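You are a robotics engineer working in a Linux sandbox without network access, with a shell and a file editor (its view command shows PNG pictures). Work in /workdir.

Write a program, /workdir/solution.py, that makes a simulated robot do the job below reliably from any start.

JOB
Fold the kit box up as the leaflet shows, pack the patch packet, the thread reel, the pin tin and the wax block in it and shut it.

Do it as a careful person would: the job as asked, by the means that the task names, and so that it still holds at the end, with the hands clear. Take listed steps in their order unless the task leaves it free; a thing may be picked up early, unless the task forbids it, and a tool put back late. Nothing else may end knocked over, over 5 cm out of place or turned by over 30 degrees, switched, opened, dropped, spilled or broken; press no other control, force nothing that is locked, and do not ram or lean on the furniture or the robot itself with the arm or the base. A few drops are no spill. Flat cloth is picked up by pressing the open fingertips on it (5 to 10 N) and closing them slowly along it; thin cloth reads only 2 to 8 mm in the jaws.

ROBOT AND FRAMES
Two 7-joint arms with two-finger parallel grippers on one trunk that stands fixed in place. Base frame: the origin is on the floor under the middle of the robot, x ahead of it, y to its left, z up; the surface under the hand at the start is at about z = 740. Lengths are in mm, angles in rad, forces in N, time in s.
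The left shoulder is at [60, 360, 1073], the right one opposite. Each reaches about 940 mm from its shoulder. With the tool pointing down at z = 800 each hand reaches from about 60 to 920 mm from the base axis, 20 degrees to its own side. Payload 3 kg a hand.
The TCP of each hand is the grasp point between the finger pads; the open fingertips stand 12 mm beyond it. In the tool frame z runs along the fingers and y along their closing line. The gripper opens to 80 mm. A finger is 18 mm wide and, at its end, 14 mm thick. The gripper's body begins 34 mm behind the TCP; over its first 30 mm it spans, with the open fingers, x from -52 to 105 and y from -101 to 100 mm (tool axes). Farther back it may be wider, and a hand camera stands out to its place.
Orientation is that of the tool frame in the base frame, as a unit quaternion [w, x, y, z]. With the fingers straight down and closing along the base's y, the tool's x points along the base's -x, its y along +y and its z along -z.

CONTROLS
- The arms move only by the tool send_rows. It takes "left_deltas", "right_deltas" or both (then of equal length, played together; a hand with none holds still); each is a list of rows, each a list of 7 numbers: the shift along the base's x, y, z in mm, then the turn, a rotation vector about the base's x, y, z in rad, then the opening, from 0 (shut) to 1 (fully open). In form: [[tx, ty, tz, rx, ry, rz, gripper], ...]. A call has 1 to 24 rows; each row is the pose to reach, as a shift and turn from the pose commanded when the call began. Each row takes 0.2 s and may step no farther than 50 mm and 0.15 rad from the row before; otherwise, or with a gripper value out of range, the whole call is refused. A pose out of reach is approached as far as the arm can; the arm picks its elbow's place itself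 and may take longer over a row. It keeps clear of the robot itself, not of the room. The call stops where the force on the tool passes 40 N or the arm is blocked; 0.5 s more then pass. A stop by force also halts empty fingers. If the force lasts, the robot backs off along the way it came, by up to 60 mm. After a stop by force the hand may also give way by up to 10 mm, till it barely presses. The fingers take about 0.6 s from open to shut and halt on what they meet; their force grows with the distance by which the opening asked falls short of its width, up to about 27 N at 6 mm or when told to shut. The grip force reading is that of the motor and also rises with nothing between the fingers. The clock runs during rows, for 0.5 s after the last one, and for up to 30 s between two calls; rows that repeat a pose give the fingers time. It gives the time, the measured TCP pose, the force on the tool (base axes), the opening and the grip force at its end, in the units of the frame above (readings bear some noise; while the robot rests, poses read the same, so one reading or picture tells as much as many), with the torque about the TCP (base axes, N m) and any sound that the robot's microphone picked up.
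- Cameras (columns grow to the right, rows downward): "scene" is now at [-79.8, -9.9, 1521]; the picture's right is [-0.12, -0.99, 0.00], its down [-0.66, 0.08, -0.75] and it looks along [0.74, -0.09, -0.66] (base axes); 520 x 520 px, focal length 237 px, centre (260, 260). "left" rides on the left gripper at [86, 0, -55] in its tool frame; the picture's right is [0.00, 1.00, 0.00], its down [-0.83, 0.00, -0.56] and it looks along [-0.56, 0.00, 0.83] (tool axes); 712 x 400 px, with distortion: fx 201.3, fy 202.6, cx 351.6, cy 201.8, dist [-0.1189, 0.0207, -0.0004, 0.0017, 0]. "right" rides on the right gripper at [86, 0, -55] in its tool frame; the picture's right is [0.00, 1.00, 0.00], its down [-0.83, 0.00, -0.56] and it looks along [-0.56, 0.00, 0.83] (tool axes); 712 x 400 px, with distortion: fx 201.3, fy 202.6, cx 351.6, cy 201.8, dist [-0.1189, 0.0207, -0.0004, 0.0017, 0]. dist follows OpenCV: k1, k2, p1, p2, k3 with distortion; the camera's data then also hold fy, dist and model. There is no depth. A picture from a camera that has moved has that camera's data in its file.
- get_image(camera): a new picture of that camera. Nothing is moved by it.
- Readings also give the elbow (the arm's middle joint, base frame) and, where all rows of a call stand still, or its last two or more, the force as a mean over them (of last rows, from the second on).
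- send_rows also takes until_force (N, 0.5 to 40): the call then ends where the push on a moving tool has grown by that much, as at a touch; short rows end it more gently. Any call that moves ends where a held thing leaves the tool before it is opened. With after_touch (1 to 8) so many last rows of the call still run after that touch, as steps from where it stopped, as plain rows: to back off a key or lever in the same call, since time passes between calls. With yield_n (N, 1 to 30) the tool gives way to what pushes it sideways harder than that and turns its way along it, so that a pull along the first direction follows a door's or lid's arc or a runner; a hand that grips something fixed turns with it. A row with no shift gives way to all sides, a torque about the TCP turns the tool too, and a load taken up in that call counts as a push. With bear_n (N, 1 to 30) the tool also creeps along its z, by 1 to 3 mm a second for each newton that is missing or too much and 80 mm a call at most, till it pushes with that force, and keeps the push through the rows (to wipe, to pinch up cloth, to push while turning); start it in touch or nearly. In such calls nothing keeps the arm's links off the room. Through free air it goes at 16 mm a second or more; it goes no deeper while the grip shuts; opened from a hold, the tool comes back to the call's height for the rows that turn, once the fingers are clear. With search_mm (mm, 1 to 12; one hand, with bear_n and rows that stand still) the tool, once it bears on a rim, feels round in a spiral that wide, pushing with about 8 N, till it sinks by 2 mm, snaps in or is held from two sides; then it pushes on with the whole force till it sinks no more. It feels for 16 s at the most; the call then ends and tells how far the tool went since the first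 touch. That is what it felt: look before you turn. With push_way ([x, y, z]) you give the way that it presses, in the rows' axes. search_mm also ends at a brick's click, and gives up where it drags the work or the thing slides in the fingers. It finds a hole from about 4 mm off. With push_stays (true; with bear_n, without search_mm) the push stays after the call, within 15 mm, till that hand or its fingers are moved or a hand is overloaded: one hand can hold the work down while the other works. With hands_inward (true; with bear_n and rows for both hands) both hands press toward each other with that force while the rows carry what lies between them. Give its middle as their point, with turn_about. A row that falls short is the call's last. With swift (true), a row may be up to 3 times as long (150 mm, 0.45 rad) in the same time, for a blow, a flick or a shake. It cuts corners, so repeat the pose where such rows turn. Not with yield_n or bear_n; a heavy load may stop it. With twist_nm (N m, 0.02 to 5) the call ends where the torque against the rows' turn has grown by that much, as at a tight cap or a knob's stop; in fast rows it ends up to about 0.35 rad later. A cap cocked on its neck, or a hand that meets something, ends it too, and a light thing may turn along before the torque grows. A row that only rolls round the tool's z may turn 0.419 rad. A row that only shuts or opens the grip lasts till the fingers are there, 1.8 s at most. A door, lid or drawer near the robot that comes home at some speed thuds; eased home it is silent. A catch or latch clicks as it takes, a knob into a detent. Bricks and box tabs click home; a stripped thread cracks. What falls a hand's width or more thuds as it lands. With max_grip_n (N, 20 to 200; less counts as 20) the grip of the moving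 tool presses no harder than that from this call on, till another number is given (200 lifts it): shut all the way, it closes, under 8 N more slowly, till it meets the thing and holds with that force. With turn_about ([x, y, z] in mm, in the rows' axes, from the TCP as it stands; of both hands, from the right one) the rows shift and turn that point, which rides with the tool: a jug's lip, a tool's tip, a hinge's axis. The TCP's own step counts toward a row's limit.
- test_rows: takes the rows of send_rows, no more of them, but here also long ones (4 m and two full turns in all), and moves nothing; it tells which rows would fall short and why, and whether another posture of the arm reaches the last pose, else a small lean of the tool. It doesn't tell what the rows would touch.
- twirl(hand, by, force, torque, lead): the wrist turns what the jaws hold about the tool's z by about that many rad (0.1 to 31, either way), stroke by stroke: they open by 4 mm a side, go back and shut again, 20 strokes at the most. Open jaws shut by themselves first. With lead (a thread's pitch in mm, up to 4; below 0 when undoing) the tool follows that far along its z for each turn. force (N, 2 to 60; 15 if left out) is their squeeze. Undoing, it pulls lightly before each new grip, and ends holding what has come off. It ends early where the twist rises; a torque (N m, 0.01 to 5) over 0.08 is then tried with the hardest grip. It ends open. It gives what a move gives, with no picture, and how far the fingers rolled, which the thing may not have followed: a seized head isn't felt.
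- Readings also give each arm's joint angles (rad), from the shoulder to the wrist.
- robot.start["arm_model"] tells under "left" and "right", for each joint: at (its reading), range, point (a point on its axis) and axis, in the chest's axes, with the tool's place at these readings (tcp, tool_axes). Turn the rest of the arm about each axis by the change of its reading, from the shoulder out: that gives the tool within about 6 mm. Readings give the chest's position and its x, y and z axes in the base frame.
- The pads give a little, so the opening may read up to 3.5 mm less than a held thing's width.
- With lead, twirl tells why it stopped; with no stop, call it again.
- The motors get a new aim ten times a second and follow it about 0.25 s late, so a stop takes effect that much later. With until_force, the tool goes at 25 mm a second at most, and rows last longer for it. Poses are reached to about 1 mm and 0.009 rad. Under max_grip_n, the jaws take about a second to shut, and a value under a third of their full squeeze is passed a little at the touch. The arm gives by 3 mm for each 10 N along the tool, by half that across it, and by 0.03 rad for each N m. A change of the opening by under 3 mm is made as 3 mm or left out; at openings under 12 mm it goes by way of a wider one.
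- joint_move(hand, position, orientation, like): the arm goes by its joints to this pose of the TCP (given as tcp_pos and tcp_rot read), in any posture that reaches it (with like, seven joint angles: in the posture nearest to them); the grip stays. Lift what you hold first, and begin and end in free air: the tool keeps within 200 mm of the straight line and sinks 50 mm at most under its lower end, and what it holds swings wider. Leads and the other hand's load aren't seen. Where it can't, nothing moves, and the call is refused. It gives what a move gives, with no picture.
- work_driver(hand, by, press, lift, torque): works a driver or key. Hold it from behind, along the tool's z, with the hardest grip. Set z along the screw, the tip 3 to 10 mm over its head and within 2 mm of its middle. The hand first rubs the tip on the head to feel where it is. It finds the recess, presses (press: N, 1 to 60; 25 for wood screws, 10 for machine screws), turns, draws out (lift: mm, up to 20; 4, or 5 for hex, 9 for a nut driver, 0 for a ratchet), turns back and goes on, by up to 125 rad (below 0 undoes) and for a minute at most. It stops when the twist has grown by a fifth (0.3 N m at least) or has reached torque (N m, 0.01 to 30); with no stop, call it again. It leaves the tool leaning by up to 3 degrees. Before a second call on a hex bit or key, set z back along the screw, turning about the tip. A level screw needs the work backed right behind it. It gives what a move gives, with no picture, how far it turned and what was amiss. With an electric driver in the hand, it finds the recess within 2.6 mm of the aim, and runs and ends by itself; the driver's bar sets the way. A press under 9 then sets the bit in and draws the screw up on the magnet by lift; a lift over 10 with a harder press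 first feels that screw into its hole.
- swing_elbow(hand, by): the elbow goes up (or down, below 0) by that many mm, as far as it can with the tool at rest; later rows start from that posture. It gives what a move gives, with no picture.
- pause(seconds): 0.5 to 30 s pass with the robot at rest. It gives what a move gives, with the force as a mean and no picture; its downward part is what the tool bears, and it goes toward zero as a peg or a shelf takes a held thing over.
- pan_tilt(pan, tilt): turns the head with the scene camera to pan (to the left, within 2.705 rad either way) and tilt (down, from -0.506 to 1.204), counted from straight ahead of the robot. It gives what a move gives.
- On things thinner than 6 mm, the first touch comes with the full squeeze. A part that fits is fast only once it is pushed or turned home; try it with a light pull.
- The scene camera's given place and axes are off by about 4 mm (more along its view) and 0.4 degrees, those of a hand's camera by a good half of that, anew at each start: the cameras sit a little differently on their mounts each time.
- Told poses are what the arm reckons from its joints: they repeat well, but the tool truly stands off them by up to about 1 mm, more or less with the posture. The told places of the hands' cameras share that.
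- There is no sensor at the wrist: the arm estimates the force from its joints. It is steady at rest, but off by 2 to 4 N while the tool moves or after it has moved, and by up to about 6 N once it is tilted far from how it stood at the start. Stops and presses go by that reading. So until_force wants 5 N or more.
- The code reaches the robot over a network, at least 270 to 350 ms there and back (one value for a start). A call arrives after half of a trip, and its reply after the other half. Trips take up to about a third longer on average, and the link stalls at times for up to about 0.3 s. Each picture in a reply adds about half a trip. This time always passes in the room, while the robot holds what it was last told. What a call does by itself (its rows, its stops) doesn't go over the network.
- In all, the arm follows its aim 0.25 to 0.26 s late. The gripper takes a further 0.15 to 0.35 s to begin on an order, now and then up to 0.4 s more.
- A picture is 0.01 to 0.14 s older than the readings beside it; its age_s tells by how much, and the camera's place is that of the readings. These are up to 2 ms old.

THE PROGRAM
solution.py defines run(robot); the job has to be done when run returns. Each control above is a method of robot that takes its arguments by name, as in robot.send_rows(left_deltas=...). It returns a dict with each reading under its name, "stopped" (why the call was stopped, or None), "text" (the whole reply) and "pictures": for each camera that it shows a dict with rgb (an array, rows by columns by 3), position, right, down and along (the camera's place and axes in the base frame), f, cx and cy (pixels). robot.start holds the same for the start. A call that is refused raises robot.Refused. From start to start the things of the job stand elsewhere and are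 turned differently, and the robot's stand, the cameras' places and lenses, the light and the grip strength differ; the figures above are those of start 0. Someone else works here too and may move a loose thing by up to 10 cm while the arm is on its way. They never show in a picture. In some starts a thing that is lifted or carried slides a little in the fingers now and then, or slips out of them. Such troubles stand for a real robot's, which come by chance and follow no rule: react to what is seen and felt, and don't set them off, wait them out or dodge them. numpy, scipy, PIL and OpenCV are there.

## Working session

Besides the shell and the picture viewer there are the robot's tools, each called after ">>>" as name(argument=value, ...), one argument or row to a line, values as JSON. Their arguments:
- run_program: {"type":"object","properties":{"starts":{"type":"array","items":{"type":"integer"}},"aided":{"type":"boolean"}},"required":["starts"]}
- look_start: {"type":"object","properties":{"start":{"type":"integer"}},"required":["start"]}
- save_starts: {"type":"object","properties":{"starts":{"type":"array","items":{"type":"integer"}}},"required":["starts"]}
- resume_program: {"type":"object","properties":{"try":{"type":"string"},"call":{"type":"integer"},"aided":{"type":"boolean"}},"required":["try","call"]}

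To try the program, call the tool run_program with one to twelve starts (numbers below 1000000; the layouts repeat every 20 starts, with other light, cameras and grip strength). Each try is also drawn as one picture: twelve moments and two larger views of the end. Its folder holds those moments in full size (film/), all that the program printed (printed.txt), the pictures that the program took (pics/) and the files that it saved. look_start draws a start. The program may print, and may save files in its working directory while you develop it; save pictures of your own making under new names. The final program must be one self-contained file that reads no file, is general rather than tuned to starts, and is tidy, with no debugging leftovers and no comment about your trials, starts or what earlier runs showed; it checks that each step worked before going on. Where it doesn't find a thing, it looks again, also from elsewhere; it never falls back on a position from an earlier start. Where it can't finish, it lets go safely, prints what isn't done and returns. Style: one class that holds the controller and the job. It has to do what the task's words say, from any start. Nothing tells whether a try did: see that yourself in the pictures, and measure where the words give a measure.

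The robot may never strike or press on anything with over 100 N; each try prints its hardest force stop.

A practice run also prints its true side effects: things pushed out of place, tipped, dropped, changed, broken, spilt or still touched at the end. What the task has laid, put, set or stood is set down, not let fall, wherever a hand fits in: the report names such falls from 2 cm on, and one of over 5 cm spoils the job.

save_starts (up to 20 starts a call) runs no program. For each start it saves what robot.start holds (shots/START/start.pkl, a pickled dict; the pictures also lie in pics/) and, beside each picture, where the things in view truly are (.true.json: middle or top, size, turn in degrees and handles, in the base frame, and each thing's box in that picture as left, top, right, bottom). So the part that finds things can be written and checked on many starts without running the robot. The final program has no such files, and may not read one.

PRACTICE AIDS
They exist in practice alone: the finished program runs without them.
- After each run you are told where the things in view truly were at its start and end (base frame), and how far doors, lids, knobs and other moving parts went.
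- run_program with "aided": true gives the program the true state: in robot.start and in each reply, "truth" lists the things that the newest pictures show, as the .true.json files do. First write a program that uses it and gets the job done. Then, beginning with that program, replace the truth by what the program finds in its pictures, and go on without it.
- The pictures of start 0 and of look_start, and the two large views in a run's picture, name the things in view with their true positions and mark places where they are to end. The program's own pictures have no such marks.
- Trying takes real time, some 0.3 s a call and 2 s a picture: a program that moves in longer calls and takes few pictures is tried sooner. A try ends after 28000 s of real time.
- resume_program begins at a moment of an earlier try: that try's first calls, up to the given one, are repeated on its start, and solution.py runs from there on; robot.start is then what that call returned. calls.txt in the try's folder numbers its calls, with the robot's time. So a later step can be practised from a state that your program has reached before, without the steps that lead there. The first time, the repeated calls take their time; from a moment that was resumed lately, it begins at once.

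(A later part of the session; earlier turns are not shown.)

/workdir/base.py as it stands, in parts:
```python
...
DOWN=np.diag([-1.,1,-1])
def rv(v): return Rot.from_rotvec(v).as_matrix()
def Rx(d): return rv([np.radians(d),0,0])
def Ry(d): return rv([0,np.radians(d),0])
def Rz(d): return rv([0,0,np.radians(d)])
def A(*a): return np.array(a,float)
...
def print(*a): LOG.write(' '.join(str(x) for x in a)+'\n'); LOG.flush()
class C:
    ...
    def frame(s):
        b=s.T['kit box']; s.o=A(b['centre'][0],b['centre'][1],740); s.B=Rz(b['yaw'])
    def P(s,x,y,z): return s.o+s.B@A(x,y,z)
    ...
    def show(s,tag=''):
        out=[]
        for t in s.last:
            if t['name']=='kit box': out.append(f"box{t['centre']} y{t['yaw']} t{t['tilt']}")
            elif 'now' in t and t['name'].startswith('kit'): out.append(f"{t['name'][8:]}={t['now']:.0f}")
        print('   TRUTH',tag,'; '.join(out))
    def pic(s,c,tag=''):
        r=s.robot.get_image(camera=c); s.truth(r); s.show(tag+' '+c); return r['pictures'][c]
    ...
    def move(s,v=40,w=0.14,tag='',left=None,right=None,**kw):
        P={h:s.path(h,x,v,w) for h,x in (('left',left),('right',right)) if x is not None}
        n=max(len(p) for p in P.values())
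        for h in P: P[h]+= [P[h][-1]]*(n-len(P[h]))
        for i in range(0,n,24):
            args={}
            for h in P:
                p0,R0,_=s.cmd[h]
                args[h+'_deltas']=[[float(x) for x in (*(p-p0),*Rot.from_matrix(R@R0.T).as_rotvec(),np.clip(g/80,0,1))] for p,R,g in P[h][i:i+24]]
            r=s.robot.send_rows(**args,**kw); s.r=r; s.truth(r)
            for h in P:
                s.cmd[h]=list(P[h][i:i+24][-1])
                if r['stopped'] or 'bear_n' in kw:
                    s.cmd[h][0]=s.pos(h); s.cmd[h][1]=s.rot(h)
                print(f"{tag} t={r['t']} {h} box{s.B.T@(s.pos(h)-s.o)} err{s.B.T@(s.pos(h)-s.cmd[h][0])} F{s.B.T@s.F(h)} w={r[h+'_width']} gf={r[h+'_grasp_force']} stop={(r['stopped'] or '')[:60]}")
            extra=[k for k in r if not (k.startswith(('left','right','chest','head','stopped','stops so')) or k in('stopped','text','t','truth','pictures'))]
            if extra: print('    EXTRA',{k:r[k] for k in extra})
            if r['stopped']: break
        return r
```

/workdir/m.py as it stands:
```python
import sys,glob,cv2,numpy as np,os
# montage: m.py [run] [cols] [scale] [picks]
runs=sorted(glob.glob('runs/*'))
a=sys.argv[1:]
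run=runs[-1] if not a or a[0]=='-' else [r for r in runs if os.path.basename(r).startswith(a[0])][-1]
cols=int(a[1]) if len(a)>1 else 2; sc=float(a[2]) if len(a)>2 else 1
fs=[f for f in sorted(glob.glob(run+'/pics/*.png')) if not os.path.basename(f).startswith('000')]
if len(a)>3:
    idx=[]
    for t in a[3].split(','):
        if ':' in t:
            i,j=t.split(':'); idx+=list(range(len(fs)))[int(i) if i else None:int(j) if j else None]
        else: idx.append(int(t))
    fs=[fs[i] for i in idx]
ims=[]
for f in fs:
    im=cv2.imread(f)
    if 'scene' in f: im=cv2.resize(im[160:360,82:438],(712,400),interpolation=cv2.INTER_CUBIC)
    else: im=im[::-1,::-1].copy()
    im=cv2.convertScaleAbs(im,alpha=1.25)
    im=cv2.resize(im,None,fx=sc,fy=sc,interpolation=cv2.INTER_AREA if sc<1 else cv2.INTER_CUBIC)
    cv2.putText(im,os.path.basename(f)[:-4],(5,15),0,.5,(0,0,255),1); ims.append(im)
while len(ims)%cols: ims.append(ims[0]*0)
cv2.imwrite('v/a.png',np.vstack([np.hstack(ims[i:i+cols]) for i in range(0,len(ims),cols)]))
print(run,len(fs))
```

```bash
cd /workdir; python3 m.py - 3 0.7; ./L | cut -c1-110
```

```text
runs/005_start6 9
 t=3.1 left box[  59.7 -314.7  119.8] err[ 0.7  0.3 -0.2] F[-2.3 -2.3 -0.2] w=80.2 gf=0.1 stop=
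 t=6.5 right box[102.5  -0.6  60.9] err[ 0.5 -0.6  0.9] F[0.7 0.8 0. ] w=80.2 gf=0.1 stop=
==== 3 69
   TRUTH  right box[559.0, -195.0, 741.0] y-180.0 t0; right side=0; right front ear=-0; right back ear=0; fron
 t=8.3 right box[102.8  -0.   20.1] err[-0.1  0.   0.5] F[-1.2  1.1  1.5] w=80.2 gf=0.0 stop=
press t=9.8 right box[102.8  -0.2  13.8] err[-0.1 -0.2  3.2] F[2.2 2.3 7.1] w=80.2 gf=0.0 stop=
squeeze t=12.8 right box[97.2 -0.3 14. ] err[-0.2 -0.3  3.2] F[2.8 1.1 8.3] w=70.7 gf=0.9 stop=
   TRUTH  right box[564.0, -196.0, 741.0] y180.0 t0; right side=0; right front ear=0; right back ear=0; front 
roll0 t=14.7 right box[96.1 -0.4 14.4] err[-0.9 -0.4  2.4] F[ 2.7 -1.3  5.9] w=70.7 gf=0.1 stop=
   TRUTH  box[565.0, -196.0, 741.0] y180.0 t0; right side=1; right front ear=0; right back ear=0; front wall=0
roll2 t=16.0 right box[95.5 -0.4 16.2] err[-1.1 -0.4  2.5] F[1.3 0.9 4.7] w=70.3 gf=0.1 stop=
   TRUTH  box[565.0, -196.0, 741.0] y180.0 t0; right side=1; right front ear=0; right back ear=0; front wall=0
roll5 t=17.5 right box[94.7 -0.5 18.5] err[-1.1 -0.5  2.3] F[0.4 1.9 3.2] w=70.3 gf=0.1 stop=
   TRUTH  box[565.0, -195.0, 741.0] y180.0 t0; right side=1; right front ear=0; right back ear=0; front wall=0
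roll15 t=20.1 right box[90.9 -0.3 25.8] err[-0.4 -0.3  2. ] F[0.1 2.5 4.3] w=67.3 gf=0.1 stop=
   TRUTH  box[565.0, -196.0, 741.0] y180.0 t0; right side=1; right front ear=0; right back ear=0; front wall=0
   TRUTH  right box[565.0, -196.0, 741.0] y180.0 t0; right side=1; right front ear=0; right back ear=0; front 
open t=22.6 right box[96.3 -0.3 27.7] err[-1.7 -0.3  2.1] F[-2.7  1.4  3.9] w=79.8 gf=0.7 stop=
   TRUTH  box[565.0, -195.0, 741.0] y180.0 t0; right side=1; right front ear=0; right back ear=0; front wall=0
up t=24.1 right box[102.6   0.2  54.8] err[ 0.1  0.2 -0.2] F[-0.  -0.8 -2.3] w=79.8 gf=0.0 stop=
   TRUTH  box[565.0, -195.0, 742.0] y180.0 t0; right side=1; right back ear=0; right front ear=0; back wall=-0
==== 6 69
   TRUTH  right box[565.0, -195.0, 742.0] y180.0 t0; right side=1; right back ear=0; right front ear=0; front 
 t=25.7 right box[103.7   0.8  19.4] err[ 0.8  0.8 -0.2] F[ 0.1  2.2 -1.9] w=79.8 gf=0.0 stop=
press t=27.4 right box[102.6   0.4  13.6] err[-0.3  0.4  6. ] F[ 5.2  4.5 15.9] w=79.8 gf=0.1 stop=
squeeze t=29.7 right box[99.3 -0.4 14. ] err[0. 0. 0.] F[-0.   0.3 -1.9] w=71.1 gf=0.1 stop=stopped in row 5 (
   TRUTH  right box[569.0, -195.0, 741.0] y180.0 t0; right side=1; right back ear=0; right front ear=0; back w
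roll0 t=32.0 right box[96.4 -0.7 14.4] err[-0.6 -0.7  5.4] F[ 5.  -0.4 10.6] w=68.8 gf=2.3 stop=
   TRUTH  box[572.0, -195.0, 741.0] y180.0 t0; right side=1; right back ear=0; right front ear=0; back wall=0;
roll2 t=33.3 right box[96.  -0.7 15.5] err[-0.6 -0.7  4.8] F[ 3.6 -1.8  8.1] w=68.8 gf=2.9 stop=
   TRUTH  box[572.0, -195.0, 741.0] y180.0 t0; right side=4; right back ear=0; right front ear=0; back wall=0;
roll5 t=34.8 right box[95.1 -0.8 17.4] err[-0.7 -0.8  4.2] F[3.2 0.9 9.5] w=68.4 gf=1.7 stop=
   TRUTH  box[572.0, -195.0, 741.0] y180.0 t0; right side=8; right back ear=0; right front ear=0; back wall=0;
roll15 t=37.5 right box[90.4 -0.8 24.9] err[-0.9 -0.8  4.1] F[3.7 0.1 9.1] w=67.3 gf=0.1 stop=
   TRUTH  box[573.0, -195.0, 741.0] y180.0 t0; right side=0; right back ear=0; right front ear=0; front wall=0
   TRUTH  right box[573.0, -195.0, 741.0] y180.0 t0; right side=0; right back ear=0; right front ear=0; front 
open t=40.0 right box[94.5 -0.6 26.8] err[-3.5 -0.6  4.2] F[-4.2  0.6  7. ] w=80.2 gf=0.1 stop=
   TRUTH  box[575.0, -195.0, 741.0] y180.0 t0; right side=0; right back ear=0; right front ear=0; front wall=0
up t=41.5 right box[102.6   0.5  54.8] err[ 0.1  0.5 -0.2] F[ 1.4 -0.9 -2.1] w=80.2 gf=0.1 stop=
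   TRUTH  box[573.0, -196.0, 742.0] y180.0 t0; right side=0; right back ear=0; right front ear=0; back wall=-0
==== 6 64
   TRUTH  right box[573.0, -196.0, 742.0] y180.0 t0; right side=0; right back ear=0; right front ear=0; back w
 t=43.1 right box[101.9   0.4  19.6] err[-1.   0.4  0. ] F[ 0.7 -0.4  0.2] w=80.2 gf=0.1 stop=
press t=44.7 right box[102.6   0.1  13.8] err[-0.3  0.1  6.2] F[ 3.4  2.5 16.2] w=80.2 gf=0.0 stop=
squeeze t=46.7 right box[99.4 -0.3 14. ] err[0. 0. 0.] F[1.  0.  0.4] w=69.9 gf=0.3 stop=stopped in row 6 (rig
   TRUTH  right box[576.0, -196.0, 741.0] y179.0 t0; right side=0; right back ear=0; right front ear=0; back w
roll0 t=48.7 right box[94.  -0.6 14.4] err[-0.5 -0.6  5.4] F[ 7.   1.3 13.6] w=64.2 gf=0.0 stop=
   TRUTH  box[584.0, -195.0, 741.0] y180.0 t0; right side=1; right back ear=0; right front ear=-0; back wall=0
roll2 t=50.0 right box[93.2 -0.7 15.7] err[-0.9 -0.7  5.1] F[ 4.3  0.7 11. ] w=64.2 gf=0.1 stop=
   TRUTH  box[585.0, -195.0, 741.0] y180.0 t0; right side=3; right back ear=0; right front ear=-0; back wall=0
roll5 t=51.4 right box[91.7 -0.6 17.9] err[-1.6 -0.6  4.9] F[3.9 2.6 8.9] w=63.5 gf=0.0 stop=
   TRUTH  box[585.0, -195.0, 741.0] y180.0 t0; right side=1; right back ear=0; right front ear=-0; back wall=0
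roll15 t=54.1 right box[86.9 -0.7 24.5] err[-2.  -0.7  4.4] F[ 4.4 -0.1  8.5] w=60.0 gf=0.0 stop=
   TRUTH  box[585.0, -195.0, 741.0] y180.0 t0; right side=1; right back ear=0; right front ear=-0; back wall=0
   TRUTH  right box[585.0, -195.0, 741.0] y180.0 t0; right side=1; right back ear=0; right front ear=-0; back 
open t=56.7 right box[94.6 -0.8 26.7] err[-3.4 -0.8  4.1] F[-3.6 -0.3  7.9] w=80.2 gf=0.0 stop=
   TRUTH  box[587.0, -195.0, 741.0] y180.0 t0; right side=1; right back ear=0; right front ear=0; back wall=0;
up t=58.3 right box[102.5   0.5  54.8] err[-0.   0.5 -0.2] F[ 1.  -0.3 -1.5] w=80.2 gf=0.1 stop=
   TRUTH  box[586.0, -195.0, 742.0] y180.0 t0; right side=1; right back ear=0; right front ear=0; back wall=-0
```

```bash
cd /workdir; cat > e1.py <<'E'
def run(robot):
    c=C(robot); c.frame()
    c.move(left=[([500,120,860],Rx(-30)@Rz(-90)@DOWN,80)])
    R0=Rz(90)@DOWN
    c.move(right=[(c.P(102,0,60),R0,80)])
    def pose(a,phi,w,press,Y=0):
        # a: inner finger's outer corner, inside of hinge
        R=Ry(phi)@R0
        n=c.B@A(1,0,0); z=R[:,2]; y=R[:,1]*np.sign(R[:,1]@n)
        tip=c.P(86.5-a,Y,3-press)
        return (tip+y*(w/2+14)-z*12,R,w)
    L=51.3
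    def wgeo(a,phi):
        f=np.radians(phi); return a*np.cos(f)+np.sqrt(L*L-(a*np.sin(f))**2)-14
    for press,extra,rate in ((6,5,4),(6,5,10),(9,7,10)):
        print('====',press,extra,rate)
        c.pic('right'); c.frame()
        a=39
        c.move(right=[pose(a,0,80,-6)])
        c.move(right=[pose(a,0,80,press)],v=3,tag='press')
        w0=wgeo(a,0)-extra
        rows=[pose(a,0,w0,press)]*3
        for phi in (1,2,3.5,5,7,9,12,15,18,21,24):
            rows.append(pose(a,phi,wgeo(a,phi)-extra-rate*phi/24,press))
        c.move(right=rows,tag='lift')
        c.pic('right')
        w=rows[-1][2]
        if c.T['kit box right side']['now']>15: break
        c.move(right=[pose(a,0,80,-40)],v=20,w=0.1,tag=f'up'); c.show()
    c.pic('left')
    c.move(right=[pose(a,24,80,press)]*3,tag='open'); c.pic('right')
    robot.pause(seconds=10); c.pic('right')
    c.move(right=[pose(a,24,80,-10),pose(a,0,80,-60)],v=20,w=0.1,tag=f'up'); c.pic('right')
E
cat base.py e1.py > solution.py
```

```text
(no output)
```

>>> run_program(
  starts=[6],
  aided=true,
)

```text
start 6: the program ran to its end; ended at 51 s after 27 calls; force stops 1, the hardest at 40 N; side effects: none; picture: runs/006_start6/film.png
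truly, at the start (base frame, mm): kit box middle [559.0, -195.0, 741.0], turned -180.0 degrees; patch packet middle [662.0, 205.0, 750.0], turned 136.0 degrees; kit box inside top [559.0, -197.0, 743.0], turned -180.0 degrees; thread reel middle [769.0, 146.0, 754.0], turned 178.0 degrees; pin tin middle [583.0, 79.0, 749.0], turned 34.0 degrees; wax block middle [483.0, 57.0, 749.0], turned 143.0 degrees; kit box inner wall middle [558.0, -30.0, 741.0], turned to -0.0 degrees (shut 90.0, open 0.0); kit box back wall middle [559.0, -302.0, 741.0], turned to -0.0 degrees (shut 90.0, open 0.0); folded teal t-shirt middle [444.0, 436.0, 791.0], turned -90.0 degrees; kit box wall top middle [558.0, -59.0, 741.0], turned to -0.0 degrees (shut 90.0, open 0.0); kit box right side middle [447.0, -195.0, 741.0], turned to 0.0 degrees (shut 90.0, open 0.0); kit box right back ear middle [447.0, -302.0, 741.0], turned to 0.0 degrees (shut 90.0, open 0.0); folded teal t-shirt middle [446.0, 442.0, 771.0], turned -89.0 degrees; kit box left side middle [671.0, -195.0, 741.0], turned to 0.0 degrees (shut 90.0, open 0.0); kit box left back ear middle [671.0, -301.0, 741.0], turned to 0.0 degrees (shut 90.0, open 0.0); kit box right front ear middle [446.0, -88.0, 741.0], turned to -0.0 degrees (shut 90.0, open 0.0)
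truly, at the end (base frame, mm): kit box middle [581.0, -194.0, 742.0], turned 180.0 degrees; patch packet middle [662.0, 205.0, 750.0], turned 136.0 degrees; kit box inside top [581.0, -196.0, 743.0], turned 180.0 degrees; thread reel middle [769.0, 146.0, 754.0], turned 178.0 degrees; pin tin middle [583.0, 79.0, 749.0], turned 34.0 degrees; wax block middle [483.0, 57.0, 749.0], turned 143.0 degrees; kit box right side middle [469.0, -193.0, 742.0], turned to 1.3 degrees (shut 90.0, open 0.0); kit box right back ear middle [469.0, -300.0, 742.0], turned to 0.0 degrees (shut 90.0, open 0.0); kit box right front ear middle [470.0, -86.0, 742.0], turned to -0.0 degrees (shut 90.0, open 0.0); kit box back wall middle [581.0, -301.0, 742.0], turned to -0.0 degrees (shut 90.0, open 0.0); kit box front wall middle [582.0, -87.0, 742.0], turned to 0.0 degrees (shut 90.0, open 0.0); kit box wall top middle [582.0, -58.0, 742.0], turned to -0.0 degrees (shut 90.0, open 0.0); kit box inner wall middle [582.0, -29.0, 742.0], turned to -0.0 degrees (shut 90.0, open 0.0); kit box right lid wing middle [478.0, -406.0, 742.0], turned to 0.0 degrees (shut 90.0, open 0.0); kit box left side middle [693.0, -195.0, 742.0], turned to 0.1 degrees (shut 90.0, open 0.0); kit box lid middle [580.0, -403.0, 741.0], turned to 0.0 degrees (shut 90.0, open 0.0)
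truly, parts that move: kit box inner wall turns from 90 (shut) to 0 (open) degrees: -0 at the start, -0 to -0 on the way, -0 at the end; kit box back wall turns from 90 (shut) to 0 (open) degrees: -0 at the start, -0 to -0 on the way, -0 at the end; kit box wall top turns from 90 (shut) to 0 (open) degrees: -0 at the start, -0 to -0 on the way, -0 at the end; kit box right side turns from 90 (shut) to 0 (open) degrees: 0 at the start, 0 to 1.3 on the way, 1.3 at the end; kit box right back ear turns from 90 (shut) to 0 (open) degrees: 0 at the start, 0 to 0 on the way, 0 at the end; kit box left side turns from 90 (shut) to 0 (open) degrees: 0 at the start, 0 to 0.2 on the way, 0.1 at the end; kit box left back ear turns from 90 (shut) to 0 (open) degrees: 0 at the start, 0 to 0.1 on the way, 0.1 at the end; kit box right front ear turns from 90 (shut) to 0 (open) degrees: -0 at the start, -0 to -0 on the way, -0 at the end
```

```bash
cd /workdir; python3 m.py - 3 0.7; ./L | cut -c1-110
```

```text
runs/006_start6 10
 t=3.1 left box[  59.7 -314.7  119.8] err[ 0.7  0.3 -0.2] F[-2.3 -2.3 -0.2] w=80.2 gf=0.1 stop=
 t=6.5 right box[102.5  -0.6  60.9] err[ 0.5 -0.6  0.9] F[0.7 0.8 0. ] w=80.2 gf=0.1 stop=
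==== 6 5 4
   TRUTH  right box[559.0, -195.0, 741.0] y-180.0 t0; right side=0; right front ear=-0; right back ear=0; fron
 t=8.1 right box[101.5  -0.8  21.2] err[-0.  -0.8  0.2] F[-0.2  1.3  1.3] w=80.2 gf=0.0 stop=
press t=9.8 right box[100.9   0.2  14.2] err[-0.6  0.2  5.2] F[ 5.9  4.3 13.2] w=79.4 gf=0.0 stop=
lift t=14.0 right box[82.7 -0.2 30.4] err[-0.8 -0.2  4.3] F[6.1 0.3 9.7] w=60.0 gf=0.0 stop=
   TRUTH  right box[563.0, -194.0, 741.0] y-180.0 t0; right side=0; right back ear=0; right front ear=-0; back
up t=16.4 right box[101.9   0.3  54.9] err[ 0.4  0.3 -0.1] F[ 0.6  0.7 -0.9] w=80.2 gf=0.0 stop=
   TRUTH  box[563.0, -194.0, 742.0] y-180.0 t0; right side=0; right back ear=0; right front ear=-0; back wall=
==== 6 5 10
   TRUTH  right box[563.0, -194.0, 742.0] y-180.0 t0; right side=0; right back ear=0; right front ear=-0; back
 t=18.1 right box[101.8  -0.2  21.1] err[ 0.3 -0.2  0.1] F[-0.2  0.9  1.2] w=80.2 gf=0.1 stop=
press t=19.7 right box[100.8   0.4  14.2] err[-0.7  0.4  5.2] F[ 3.   3.6 13.3] w=79.4 gf=0.1 stop=
lift t=21.4 right box[96.5 -0.2 14.4] err[0. 0. 0.] F[1.4 1.9 0.4] w=74.1 gf=0.4 stop=stopped in row 5 (right 
   TRUTH  right box[570.0, -194.0, 741.0] y-180.0 t0; right side=0; right back ear=0; right front ear=-0; back
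up t=24.1 right box[101.4  -0.3  55.1] err[-0.1 -0.3  0.1] F[ 1.8  0.9 -2.5] w=80.2 gf=0.0 stop=
   TRUTH  box[570.0, -194.0, 742.0] y-180.0 t0; right side=0; right back ear=0; right front ear=-0; back wall=
==== 9 7 10
   TRUTH  right box[570.0, -194.0, 742.0] y-180.0 t0; right side=0; right back ear=0; right front ear=-0; back
 t=25.8 right box[101.2  -0.4  21.5] err[-0.3 -0.4  0.5] F[ 0.   2.  -1.1] w=80.2 gf=0.1 stop=
press t=27.7 right box[100.9  -0.8  13.9] err[-0.6 -0.8  7.9] F[ 6.6  3.5 18.4] w=79.4 gf=0.1 stop=
lift t=31.4 right box[79.3 -0.9 28.2] err[-0.5 -0.9  6.7] F[ 8.2 -0.8 18. ] w=51.7 gf=0.2 stop=
   TRUTH  right box[578.0, -193.0, 741.0] y180.0 t0; right side=1; right back ear=0; right front ear=-0; back 
up t=33.8 right box[101.5  -0.2  55.1] err[-0.  -0.2  0.1] F[ 0.4  2.7 -0.2] w=80.2 gf=0.2 stop=
   TRUTH  box[581.0, -194.0, 742.0] y180.0 t0; right side=1; right back ear=0; right front ear=-0; back wall=-
   TRUTH  left box[581.0, -194.0, 742.0] y180.0 t0; right side=1; right back ear=0; right front ear=-0; back w
open t=36.2 right box[90.3 -0.7 33.7] err[-1.7 -0.7  6.8] F[ 5.2  1.9 18.4] w=78.7 gf=0.0 stop=
   TRUTH  right box[582.0, -194.0, 741.0] y180.0 t0; right side=1; right back ear=0; right front ear=-0; back 
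   TRUTH  right box[582.0, -194.0, 741.0] y180.0 t0; right side=1; right back ear=0; right front ear=-0; back 
up t=50.3 right box[101.4  -0.5  74.9] err[-0.1 -0.5 -0.1] F[-0.1  0.6 -2.3] w=80.2 gf=0.2 stop=
   TRUTH  right box[581.0, -194.0, 742.0] y180.0 t0; right side=1; right back ear=0; right front ear=-0; back 
```

```bash
cd /workdir; cat > e1.py <<'E'
def run(robot):
    c=C(robot); c.frame()
    RH=Rz(-179)@DOWN; R0=DOWN
    c.move(left=[(c.P(-55,-60,150),Rz(-90)@DOWN,0),(c.P(-55,-30,60),RH,0)],right=[(c.P(155,10,60),R0,30)])
    c.move(left=[(c.P(-55,-30,20),RH,0)],right=[(c.P(155,10,18),R0,30)])
    c.move(left=[(c.P(-55,-30,9),RH,0)],v=3,tag='hold')
    L=51.3
    def pose(th,intf,dz=0.6):
        t=np.radians(th)
        return (c.P(86.5+L*np.cos(t)+9-intf,10,12+dz+L*np.sin(t)),R0,30)
    for intf in (1,2,3.5,5):
        print('====',intf)
        c.pic('right'); c.frame()
        c.move(right=[pose(0,-8,5),pose(0,-6)],v=5)
        c.move(right=[pose(0,intf)],v=2,tag='push')
        c.move(right=[pose(th,intf) for th in (2,4,7,10,15,20)],v=10,tag='lift')
        c.pic('right')
        if c.T['kit box right side']['now']>12: break
        c.move(right=[pose(20,-12)])
    def pose2(th,r=40):
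        t=np.radians(th)
        # tip's lower inner corner on the panel's outer face
        return (c.P(86.5+r*np.cos(t)+9+1.5,10,12+r*np.sin(t)),R0,30)
    c.move(right=[pose(th,intf) for th in (25,30,35,40,45)],v=10,tag='lift'); c.pic('right')
    c.move(right=[pose(45,-25)],v=10,tag='release'); c.pic('right')
    robot.pause(seconds=10); c.pic('right')
E
cat base.py e1.py > solution.py
```

```text
(no output)
```

>>> run_program(
  starts=[6],
  aided=true,
)

```text
start 6: the program ran to its end; ended at 56 s after 33 calls; force stops 0; side effects: kit box is still touched; picture: runs/007_start6/film.png
truly, at the start (base frame, mm): kit box middle [559.0, -195.0, 741.0], turned -180.0 degrees; patch packet middle [662.0, 205.0, 750.0], turned 136.0 degrees; kit box inside top [559.0, -197.0, 743.0], turned -180.0 degrees; thread reel middle [769.0, 146.0, 754.0], turned 178.0 degrees; pin tin middle [583.0, 79.0, 749.0], turned 34.0 degrees; wax block middle [483.0, 57.0, 749.0], turned 143.0 degrees; kit box inner wall middle [558.0, -30.0, 741.0], turned to -0.0 degrees (shut 90.0, open 0.0); kit box back wall middle [559.0, -302.0, 741.0], turned to -0.0 degrees (shut 90.0, open 0.0); folded teal t-shirt middle [444.0, 436.0, 791.0], turned -90.0 degrees; kit box wall top middle [558.0, -59.0, 741.0], turned to -0.0 degrees (shut 90.0, open 0.0); kit box right side middle [447.0, -195.0, 741.0], turned to 0.0 degrees (shut 90.0, open 0.0); kit box right back ear middle [447.0, -302.0, 741.0], turned to 0.0 degrees (shut 90.0, open 0.0); folded teal t-shirt middle [446.0, 442.0, 771.0], turned -89.0 degrees; kit box left side middle [671.0, -195.0, 741.0], turned to 0.0 degrees (shut 90.0, open 0.0); kit box left back ear middle [671.0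, -301.0, 741.0], turned to 0.0 degrees (shut 90.0, open 0.0); kit box right front ear middle [446.0, -88.0, 741.0], turned to -0.0 degrees (shut 90.0, open 0.0)
truly, at the end (base frame, mm): kit box middle [562.0, -196.0, 741.0], turned -179.0 degrees; patch packet middle [662.0, 205.0, 750.0], turned 136.0 degrees; kit box inside top [562.0, -198.0, 743.0], turned -179.0 degrees; thread reel middle [769.0, 146.0, 754.0], turned 178.0 degrees; pin tin middle [583.0, 79.0, 749.0], turned 34.0 degrees; wax block middle [483.0, 57.0, 749.0], turned 143.0 degrees; kit box right side middle [450.0, -197.0, 742.0], turned to 0.7 degrees (shut 90.0, open 0.0); kit box left side middle [674.0, -195.0, 742.0], turned to 0.1 degrees (shut 90.0, open 0.0); kit box front wall middle [561.0, -89.0, 742.0], turned to 0.0 degrees (shut 90.0, open 0.0); kit box left front ear middle [673.0, -88.0, 742.0], turned to 0.0 degrees (shut 90.0, open 0.0); kit box right back ear middle [451.0, -304.0, 742.0], turned to -0.0 degrees (shut 90.0, open 0.0); kit box wall top middle [561.0, -60.0, 742.0], turned to -0.0 degrees (shut 90.0, open 0.0); kit box right front ear middle [449.0, -90.0, 742.0], turned to -0.0 degrees (shut 90.0, open 0.0); kit box inner wall middle [560.0, -32.0, 742.0], turned to -0.0 degrees (shut 90.0, open 0.0); kit box back wall middle [563.0, -304.0, 741.0], turned to 0.0 degrees (shut 90.0, open 0.0); kit box left back ear middle [675.0, -302.0, 742.0], turned to 0.0 degrees (shut 90.0, open 0.0)
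truly, parts that move: kit box inner wall turns from 90 (shut) to 0 (open) degrees: -0 at the start, -0 to -0 on the way, -0 at the end; kit box back wall turns from 90 (shut) to 0 (open) degrees: -0 at the start, -0 to -0 on the way, 0 at the end; kit box wall top turns from 90 (shut) to 0 (open) degrees: -0 at the start, -0 to -0 on the way, -0 at the end; kit box right side turns from 90 (shut) to 0 (open) degrees: 0 at the start, 0 to 1.2 on the way, 0.7 at the end; kit box right back ear turns from 90 (shut) to 0 (open) degrees: 0 at the start, 0 to 0 on the way, -0 at the end; kit box left side turns from 90 (shut) to 0 (open) degrees: 0 at the start, 0 to 0.1 on the way, 0.1 at the end; kit box left back ear turns from 90 (shut) to 0 (open) degrees: 0 at the start, 0 to 0 on the way, 0 at the end; kit box right front ear turns from 90 (shut) to 0 (open) degrees: -0 at the start, -0 to -0 on the way, -0 at the end
```

```bash
cd /workdir; python3 m.py - 3 0.7; ./L | cut -c1-130
```

```text
runs/007_start6 11
 t=5.5 left box[-54.9 -29.6  60.3] err[0.1 0.4 0.3] F[-1.  -1.4  2. ] w=0.0 gf=30.2 stop=
 t=5.5 right box[155.4  10.1  60.2] err[0.4 0.1 0.2] F[0.6 0.8 1.8] w=30.0 gf=0.1 stop=
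 t=6.8 left box[-54.7 -30.3  20.4] err[ 0.3 -0.3  0.4] F[-1.7  0.1 -0.2] w=0.0 gf=30.7 stop=
 t=6.8 right box[155.   10.1  17.8] err[ 0.   0.1 -0.2] F[0.3 0.1 1.4] w=30.0 gf=0.0 stop=
hold t=8.5 left box[-55.6 -30.   15.4] err[-0.6  0.   6.4] F[-0.6 -5.  10.3] w=0.0 gf=30.4 stop=
==== 1
   TRUTH  right box[559.0, -195.0, 741.0] y-180.0 t0; right side=0; left side=0; front wall=0; left front ear=0; right back ear=0;
 t=10.3 right box[152.6   9.5  12.8] err[-0.2 -0.5  0.2] F[1.2 0.6 1.6] w=30.0 gf=0.1 stop=
push t=11.9 right box[146.2   9.9  12.6] err[ 0.4 -0.1  0. ] F[ 1.1  1.2 -0.3] w=30.0 gf=0.0 stop=
lift t=14.0 right box[142.6  10.2  29.9] err[-0.1  0.2 -0.2] F[ 1.   0.6 -2.2] w=30.0 gf=0.1 stop=
   TRUTH  right box[559.0, -196.0, 741.0] y-180.0 t0; right side=0; left side=0; front wall=0; left front ear=0; right back ear=0;
 t=15.7 right box[156.2  10.   30.3] err[ 0.5 -0.   0.2] F[-0.4  1.6 -1.4] w=30.0 gf=0.1 stop=
==== 2
   TRUTH  right box[559.0, -196.0, 741.0] y-180.0 t0; right side=0; left side=0; front wall=0; left front ear=0; right back ear=0;
 t=18.0 right box[152.8   9.8  12.5] err[-0.  -0.2 -0.1] F[0.8 1.1 0.4] w=30.0 gf=0.1 stop=
push t=19.7 right box[145.8  10.4  13. ] err[1.  0.4 0.4] F[2.7 1.7 0.3] w=30.0 gf=0.1 stop=
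lift t=21.8 right box[141.5   9.4  30.1] err[-0.2 -0.6 -0. ] F[ 1.1  0.9 -0.9] w=30.0 gf=0.0 stop=
   TRUTH  right box[560.0, -196.0, 741.0] y-180.0 t0; right side=1; left side=0; front wall=0; left front ear=0; right back ear=0;
 t=23.4 right box[156.2   9.7  30. ] err[ 0.5 -0.3 -0.1] F[ 0.2  1.1 -1. ] w=30.0 gf=0.1 stop=
==== 3.5
   TRUTH  right box[560.0, -196.0, 741.0] y-180.0 t0; right side=1; left side=0; front wall=0; left front ear=0; right back ear=0;
 t=25.6 right box[152.8  10.2  12.8] err[0.  0.2 0.2] F[ 0.3 -0.2  1.2] w=30.0 gf=0.0 stop=
push t=27.5 right box[146.3  10.   12.3] err[ 3.  -0.  -0.3] F[7.6 2.1 0.6] w=30.0 gf=0.0 stop=
lift t=29.6 right box[140.1   9.7  30.2] err[-0.1 -0.3  0.1] F[ 1.1  0.1 -2.9] w=30.0 gf=0.0 stop=
   TRUTH  right box[561.0, -196.0, 741.0] y-180.0 t0; right side=1; left side=0; front wall=0; left front ear=0; right back ear=-0
 t=31.3 right box[155.6  10.3  30.5] err[-0.1  0.3  0.4] F[-0.6 -0.7 -1. ] w=30.0 gf=0.1 stop=
==== 5
   TRUTH  right box[561.0, -196.0, 741.0] y-180.0 t0; right side=1; left side=0; front wall=0; left front ear=0; right back ear=-0
 t=33.5 right box[152.9   9.8  13. ] err[ 0.1 -0.2  0.4] F[ 2.1 -1.  -1.2] w=30.0 gf=0.2 stop=
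push t=35.6 right box[146.   10.2  12.6] err[4.2 0.2 0. ] F[10.9  0.9  3.4] w=30.0 gf=0.1 stop=
lift t=37.6 right box[139.2  10.   30.3] err[ 0.5 -0.   0.2] F[-0.1 -0.3 -3.3] w=30.0 gf=0.1 stop=
   TRUTH  right box[562.0, -196.0, 741.0] y-179.0 t0; right side=1; left side=0; front wall=0; left front ear=0; right back ear=-0
 t=39.4 right box[156.2  10.1  30.5] err[0.5 0.1 0.4] F[-1.2  2.5 -2. ] w=30.0 gf=0.1 stop=
lift t=41.4 right box[129.6   9.8  46. ] err[ 2.8 -0.2 -2.9] F[ 1.4 -0.1 -1.2] w=30.0 gf=0.1 stop=
   TRUTH  right box[562.0, -196.0, 741.0] y-179.0 t0; right side=1; left side=0; front wall=0; left front ear=0; right back ear=-0
release t=43.5 right box[159.6  10.   45.2] err[ 2.8 -0.  -3.7] F[-0.4 -0.4 -0.1] w=30.0 gf=0.0 stop=
   TRUTH  right box[562.0, -196.0, 741.0] y-179.0 t0; right side=1; left side=0; front wall=0; left front ear=0; right back ear=-0
   TRUTH  right box[562.0, -196.0, 741.0] y-179.0 t0; right side=1; left side=0; front wall=0; left front ear=0; right back ear=-0
```

View /workdir/v/a.png

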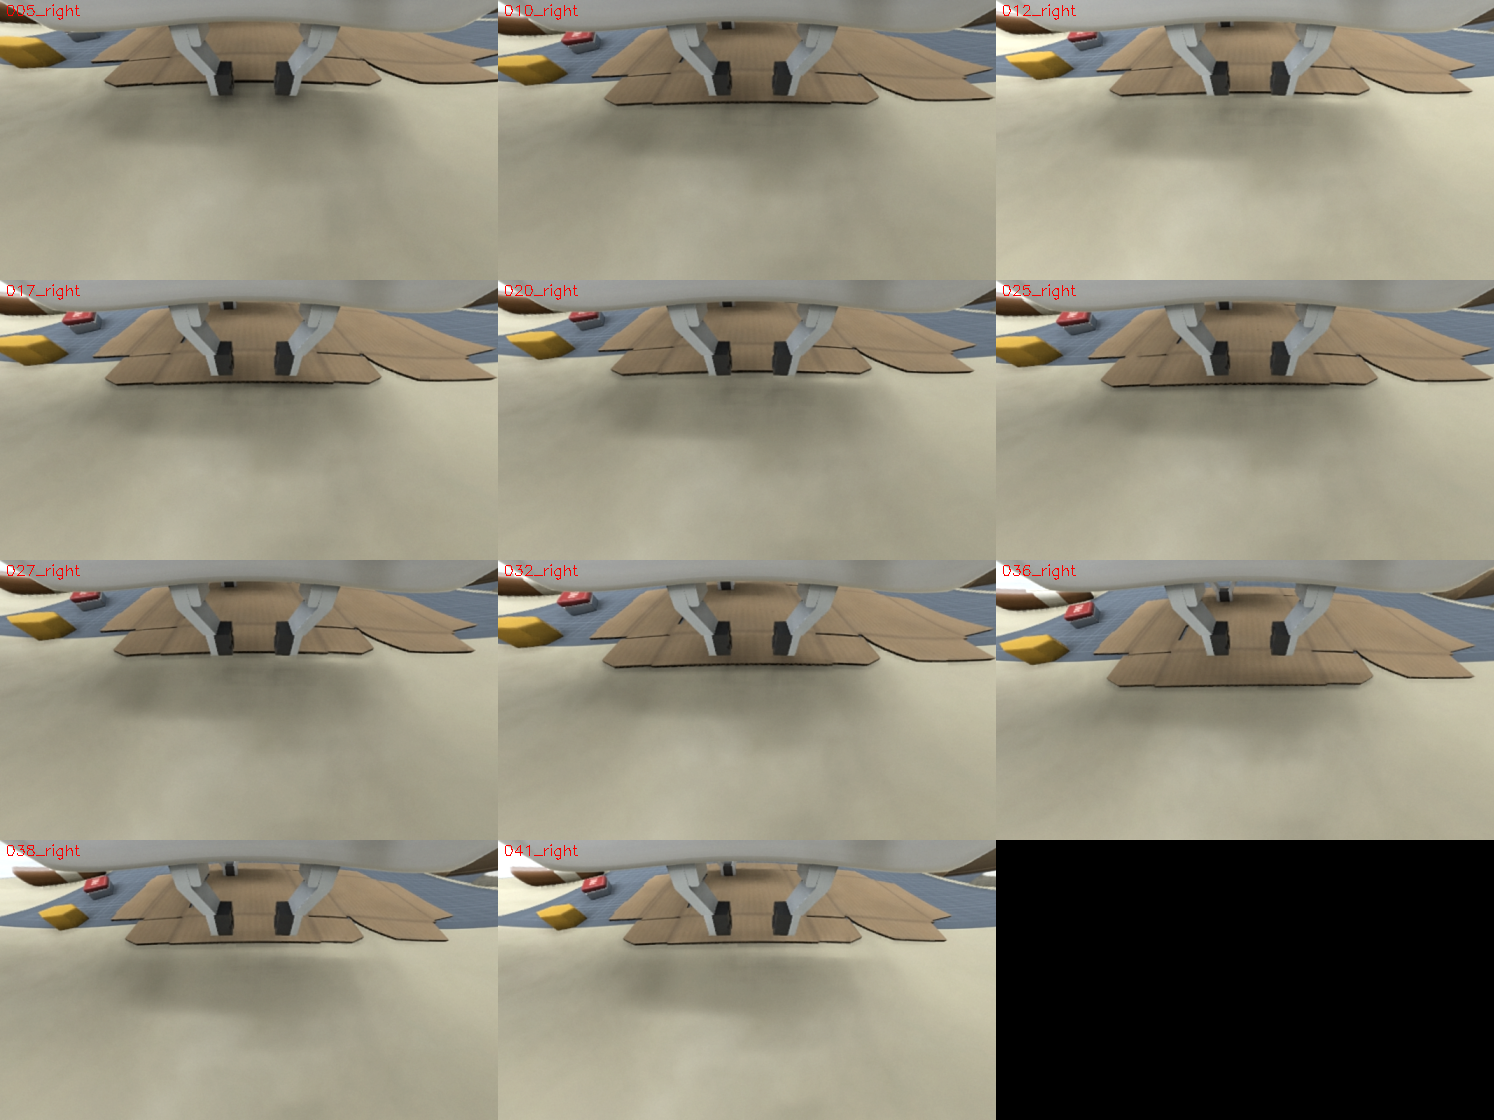

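```bash
cd /workdir; python3 - <<'E'
s=open('base.py').read()
s=s.replace("""            if extra: print""","""            if 'short' in r['text']: print('    TEXT',[l for l in r['text'].split('\\n') if 'short' in l])
            if extra: print""")
s=s.replace("    def pic(s","    def ang(s,n): return s.T['kit box '+n]['now']\n    def pic(s")
open('base.py','w').write(s)
E
cat > e1.py <<'E'
def run(robot):
    c=C(robot); c.frame()
    RH=Rz(-90)@DOWN
    c.move(left=[(c.P(50,0,60),RH,0)],right=[(c.P(-170,0,80),DOWN,30)])
    c.move(left=[(c.P(50,0,20),RH,0)])
    c.move(left=[(c.P(50,0,7),RH,0)],v=3,tag='hold')
    L=51.3
    Y=c.B@A(0,1,0)
    def lean(d): return rv(Y*np.radians(d))   # >0: hand's body leans toward +X (inward)
    Rp=Rz(-3)@DOWN; Rs=Rz(87)@DOWN
    n=c.B@A(-1,0,0)
    def pose(face,R,th,intf,dz):
        t=np.radians(th); z=R[:,2]; y=R[:,1]*np.sign(R[:,1]@n); x=R[:,0]*np.sign(R[:,0]@n)
        tip=c.P(-(86.5+L*np.cos(t)-intf),0,dz+L*np.sin(t))
        if face=='pad': return (tip-y*40-z*12,R,80)
        if face=='back': return (tip+y*14-z*12,R,0)
        if face=='side': return (tip+x*9-z*12,R,0)
    for face,R,dz,intf in (('back',Rp,.5,3),('side',lean(-4)@Rs,1.6,3),('side',lean(5)@Rs,.5,3),('pad',lean(-3)@Rp,1.1,2),('pad',lean(-3)@Rp,1.1,4)):
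        print('====',face,dz,intf)
        c.move(right=[pose(face,R,0,-8,30)]); c.pic('right'); c.frame()
        c.move(right=[pose(face,R,0,-8,5),pose(face,R,0,-6,dz)],v=5)
        c.move(right=[pose(face,R,0,intf,dz)],v=2,tag='push')
        for th in (1,2,4,8,14):
            c.move(right=[pose(face,R,th,intf,dz)],v=2,tag=f'lift{th}'); print('      ANG',c.ang('left side'))
            if c.ang('left side')<th-4: break
        c.pic('right')
        c.move(right=[pose(face,R,th,-10,dz)]); print('      ANG rel',c.ang('left side'))
E
cat base.py e1.py > solution.py
```

```text
(no output)
```

>>> run_program(
  starts=[8],
  aided=true,
)

```text
start 8: the program ran to its end; ended at 71 s after 54 calls; force stops 0; side effects: kit box is still touched; picture: runs/008_start8/film.png
truly, at the start (base frame, mm): kit box middle [527.0, -164.0, 741.0], turned 87.0 degrees; patch packet middle [744.0, -2.0, 750.0], turned -5.0 degrees; kit box inside top [525.0, -164.0, 743.0], turned 87.0 degrees; thread reel middle [619.0, 37.0, 754.0], turned 60.0 degrees; pin tin middle [532.0, 30.0, 749.0], turned -78.0 degrees; wax block middle [634.0, 106.0, 749.0], turned -67.0 degrees; kit box left side middle [521.0, -276.0, 741.0], turned to -0.0 degrees (shut 90.0, open 0.0); kit box left front ear middle [628.0, -282.0, 741.0], turned to -0.0 degrees (shut 90.0, open 0.0); kit box left back ear middle [414.0, -270.0, 741.0], turned to 0.0 degrees (shut 90.0, open 0.0); kit box front wall middle [634.0, -170.0, 741.0], turned to -0.0 degrees (shut 90.0, open 0.0); kit box wall top middle [663.0, -172.0, 741.0], turned to -0.0 degrees (shut 90.0, open 0.0); kit box inner wall middle [691.0, -174.0, 741.0], turned to -0.0 degrees (shut 90.0, open 0.0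); kit box back wall middle [420.0, -158.0, 741.0], turned to -0.0 degrees (shut 90.0, open 0.0); kit box right front ear middle [641.0, -59.0, 741.0], turned to -0.0 degrees (shut 90.0, open 0.0); kit box left lid wing middle [309.0, -254.0, 741.0], turned to 0.0 degrees (shut 90.0, open 0.0); box leaflet middle [873.0, -335.0, 873.0], turned -89.0 degrees
truly, at the end (base frame, mm): kit box middle [529.0, -165.0, 741.0], turned 87.0 degrees; patch packet middle [744.0, -2.0, 750.0], turned -5.0 degrees; kit box inside top [527.0, -164.0, 743.0], turned 87.0 degrees; thread reel middle [619.0, 37.0, 754.0], turned 60.0 degrees; pin tin middle [532.0, 30.0, 749.0], turned -78.0 degrees; wax block middle [634.0, 106.0, 749.0], turned -67.0 degrees; kit box left side middle [523.0, -277.0, 742.0], turned to 0.5 degrees (shut 90.0, open 0.0); kit box right side middle [535.0, -53.0, 742.0], turned to 0.0 degrees (shut 90.0, open 0.0); kit box left front ear middle [630.0, -283.0, 742.0], turned to 0.0 degrees (shut 90.0, open 0.0); kit box left back ear middle [416.0, -270.0, 742.0], turned to 0.0 degrees (shut 90.0, open 0.0); kit box back wall middle [422.0, -158.0, 741.0], turned to 0.0 degrees (shut 90.0, open 0.0); kit box front wall middle [636.0, -171.0, 742.0], turned to 0.0 degrees (shut 90.0, open 0.0); kit box right back ear middle [429.0, -47.0, 742.0], turned to 0.0 degrees (shut 90.0, open 0.0); kit box right front ear middle [643.0, -59.0, 742.0], turned to -0.0 degrees (shut 90.0, open 0.0); kit box wall top middle [665.0, -172.0, 742.0], turned to -0.0 degrees (shut 90.0, open 0.0); kit box inner wall middle [693.0, -174.0, 742.0], turned to -0.0 degrees (shut 90.0, open 0.0)
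truly, parts that move: kit box left side turns from 90 (shut) to 0 (open) degrees: -0 at the start, -0 to 12.5 on the way, 0.5 at the end; kit box left front ear turns from 90 (shut) to 0 (open) degrees: -0 at the start, -0 to -0 on the way, 0 at the end; kit box left back ear turns from 90 (shut) to 0 (open) degrees: 0 at the start, 0 to 0 on the way, 0 at the end; kit box front wall turns from 90 (shut) to 0 (open) degrees: -0 at the start, -0 to -0 on the way, 0 at the end; kit box wall top turns from 90 (shut) to 0 (open) degrees: -0 at the start, -0 to -0 on the way, -0 at the end; kit box inner wall turns from 90 (shut) to 0 (open) degrees: -0 at the start, -0 to -0 on the way, -0 at the end; kit box back wall turns from 90 (shut) to 0 (open) degrees: -0 at the start, -0 to -0 on the way, 0 at the end; kit box right front ear turns from 90 (shut) to 0 (open) degrees: -0 at the start, -0 to -0 on the way, -0 at the end
```

```bash
cd /workdir; python3 m.py - 3 0.7; ./L | grep -v "^ t=" | cut -c1-100
```

```text
runs/008_start8 10
hold t=6.2 left box[49.7 -0.4 15.3] err[-0.3 -0.4  8.3] F[ 3.8  6.  17.6] w=0.0 gf=29.5 stop=
==== back 0.5 3
   TRUTH  right box[527.0, -165.0, 741.0] y87.0 t0; left side=0; right side=0; back wall=0; front wa
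push t=12.4 right box[-150.6    0.2   13. ] err[-1.8  0.2  0.5] F[-8.1 -1.9  2.1] w=0.0 gf=29.1 stop
lift1 t=13.4 right box[-150.5    0.2   13.2] err[-1.7  0.2 -0.2] F[-8.6 -2.5  0.1] w=0.0 gf=29.8 sto
      ANG 0.2
lift2 t=14.5 right box[-150.6    0.2   14.2] err[-1.8  0.2 -0.1] F[-8.6 -2.2 -0.4] w=0.0 gf=29.5 sto
      ANG 1.4
lift4 t=15.6 right box[-150.4    0.    15.9] err[-1.7  0.  -0.2] F[-8.4 -1.5 -0.7] w=0.0 gf=29.1 sto
      ANG 3.0
lift8 t=16.8 right box[-150.     0.1   18.9] err[-1.7  0.1 -0.7] F[-6.4 -1.8 -1.5] w=0.0 gf=29.3 sto
      ANG 6.5
lift14 t=18.2 right box[-149.3    0.1   24.3] err[-2.   0.1 -0.6] F[-6.3 -1.5 -3.6] w=0.0 gf=29.7 st
      ANG 12.5
   TRUTH  right box[528.0, -165.0, 741.0] y87.0 t0; left side=12; right side=0; left back ear=0; lef
      ANG rel 0.0
==== side 1.6 3
   TRUTH  right box[528.0, -165.0, 741.0] y87.0 t0; left side=0; right side=0; back wall=0; front wa
push t=27.6 right box[-147.4    0.2   13.3] err[-2.8  0.2  0.4] F[-9.9 -0.7  1.6] w=0.0 gf=29.6 stop
lift1 t=28.7 right box[-147.4    0.1   13.3] err[-2.8  0.1 -0.5] F[-9.9 -0.7  1.5] w=0.0 gf=29.4 sto
      ANG 0.1
lift2 t=29.7 right box[-147.4    0.2   14.5] err[-2.8  0.2 -0.2] F[-9.9 -1.4  0.8] w=0.0 gf=29.0 sto
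      ANG 0.8
lift4 t=30.8 right box[-144.2   -0.    16.8] err[ 0.3 -0.   0.3] F[-2.2 -0.3  0.3] w=0.0 gf=29.1 sto
      ANG 1.1
lift8 t=32.0 right box[-144.4   -0.5   20.2] err[-0.3 -0.5  0.1] F[-2.   0.3  0.1] w=0.0 gf=29.9 sto
      ANG 1.1
   TRUTH  right box[528.0, -165.0, 741.0] y87.0 t0; left side=1; right side=0; left front ear=0; lef
      ANG rel 1.1
==== side 0.5 3
   TRUTH  right box[528.0, -165.0, 741.0] y87.0 t0; left side=1; right side=0; back wall=0; front wa
push t=39.4 right box[-145.8    0.3   13.8] err[-3.1  0.3  0.6] F[-8.6 -0.9  0.8] w=0.0 gf=29.8 stop
lift1 t=40.4 right box[-145.7    0.3   13.8] err[-3.   0.3 -0.3] F[-8.4 -0.8  0.8] w=0.0 gf=29.1 sto
      ANG 0.8
lift2 t=41.5 right box[-145.7    0.2   14.6] err[-3.   0.2 -0.4] F[-8.5 -1.  -0.4] w=0.0 gf=29.7 sto
      ANG 1.9
lift4 t=42.5 right box[-145.5    0.3   16.5] err[-2.9  0.3 -0.3] F[-8.9 -0.9 -1.7] w=0.0 gf=29.0 sto
      ANG 3.8
lift8 t=44.0 right box[-142.5   -0.8   21.4] err[-0.2 -0.8  1. ] F[-2.1  0.3 -0.4] w=0.0 gf=29.8 sto
      ANG 0.5
   TRUTH  right box[528.0, -165.0, 741.0] y87.0 t0; left side=0; right side=0; left front ear=0; lef
      ANG rel 0.5
==== pad 1.1 2
   TRUTH  right box[528.0, -165.0, 741.0] y87.0 t0; left side=0; right side=0; left back ear=0; left
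push t=53.0 right box[-99.3   0.4  15.8] err[-2.8  0.4  0.6] F[-8.8 -0.2  0.9] w=79.9 gf=0.1 stop=
lift1 t=54.0 right box[-99.2   0.5  16.1] err[-2.7  0.5  0. ] F[-9.3 -1.1 -0.7] w=79.9 gf=0.0 stop=
      ANG 0.5
lift2 t=55.1 right box[-99.1   0.5  16.2] err[-2.6  0.5 -0.8] F[-9.2 -0.8 -0.7] w=79.9 gf=0.0 stop=
      ANG 0.5
lift4 t=56.1 right box[-99.4   0.5  17.3] err[-3.   0.5 -1.5] F[-8.7  0.  -3.4] w=79.9 gf=0.1 stop=
      ANG 0.5
lift8 t=57.4 right box[-99.2   0.2  21.6] err[-3.3  0.2 -0.7] F[-8.3 -1.6 -3.9] w=79.9 gf=0.0 stop=
      ANG 0.5
   TRUTH  right box[528.0, -165.0, 741.0] y87.0 t0; left side=0; right side=0; left back ear=0; left
      ANG rel 0.5
==== pad 1.1 4
   TRUTH  right box[529.0, -165.0, 741.0] y87.0 t0; left side=0; right side=0; left back ear=0; left
push t=64.5 right box[-98.7   0.5  15.7] err[-4.2  0.5  0.5] F[-13.7  -0.6   1.5] w=79.9 gf=0.0 stop
lift1 t=65.6 right box[-98.6   0.5  15.8] err[-4.1  0.5 -0.3] F[-12.6  -1.3  -0.2] w=79.9 gf=0.1 sto
      ANG 0.5
lift2 t=66.6 right box[-98.5   0.6  15.8] err[-4.   0.6 -1.2] F[-12.5  -1.3  -0.4] w=79.9 gf=0.1 sto
      ANG 0.5
lift4 t=67.7 right box[-98.5   0.2  17. ] err[-4.2  0.2 -1.8] F[-12.4  -0.6  -2.8] w=79.9 gf=0.1 sto
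      ANG 0.5
lift8 t=69.0 right box[-98.3   0.8  20.4] err[-4.3  0.8 -1.9] F[-11.2  -1.7  -5.9] w=79.9 gf=0.0 sto
      ANG 0.5
   TRUTH  right box[529.0, -165.0, 741.0] y87.0 t0; left side=0; right side=0; left back ear=0; left
      ANG rel 0.5
```

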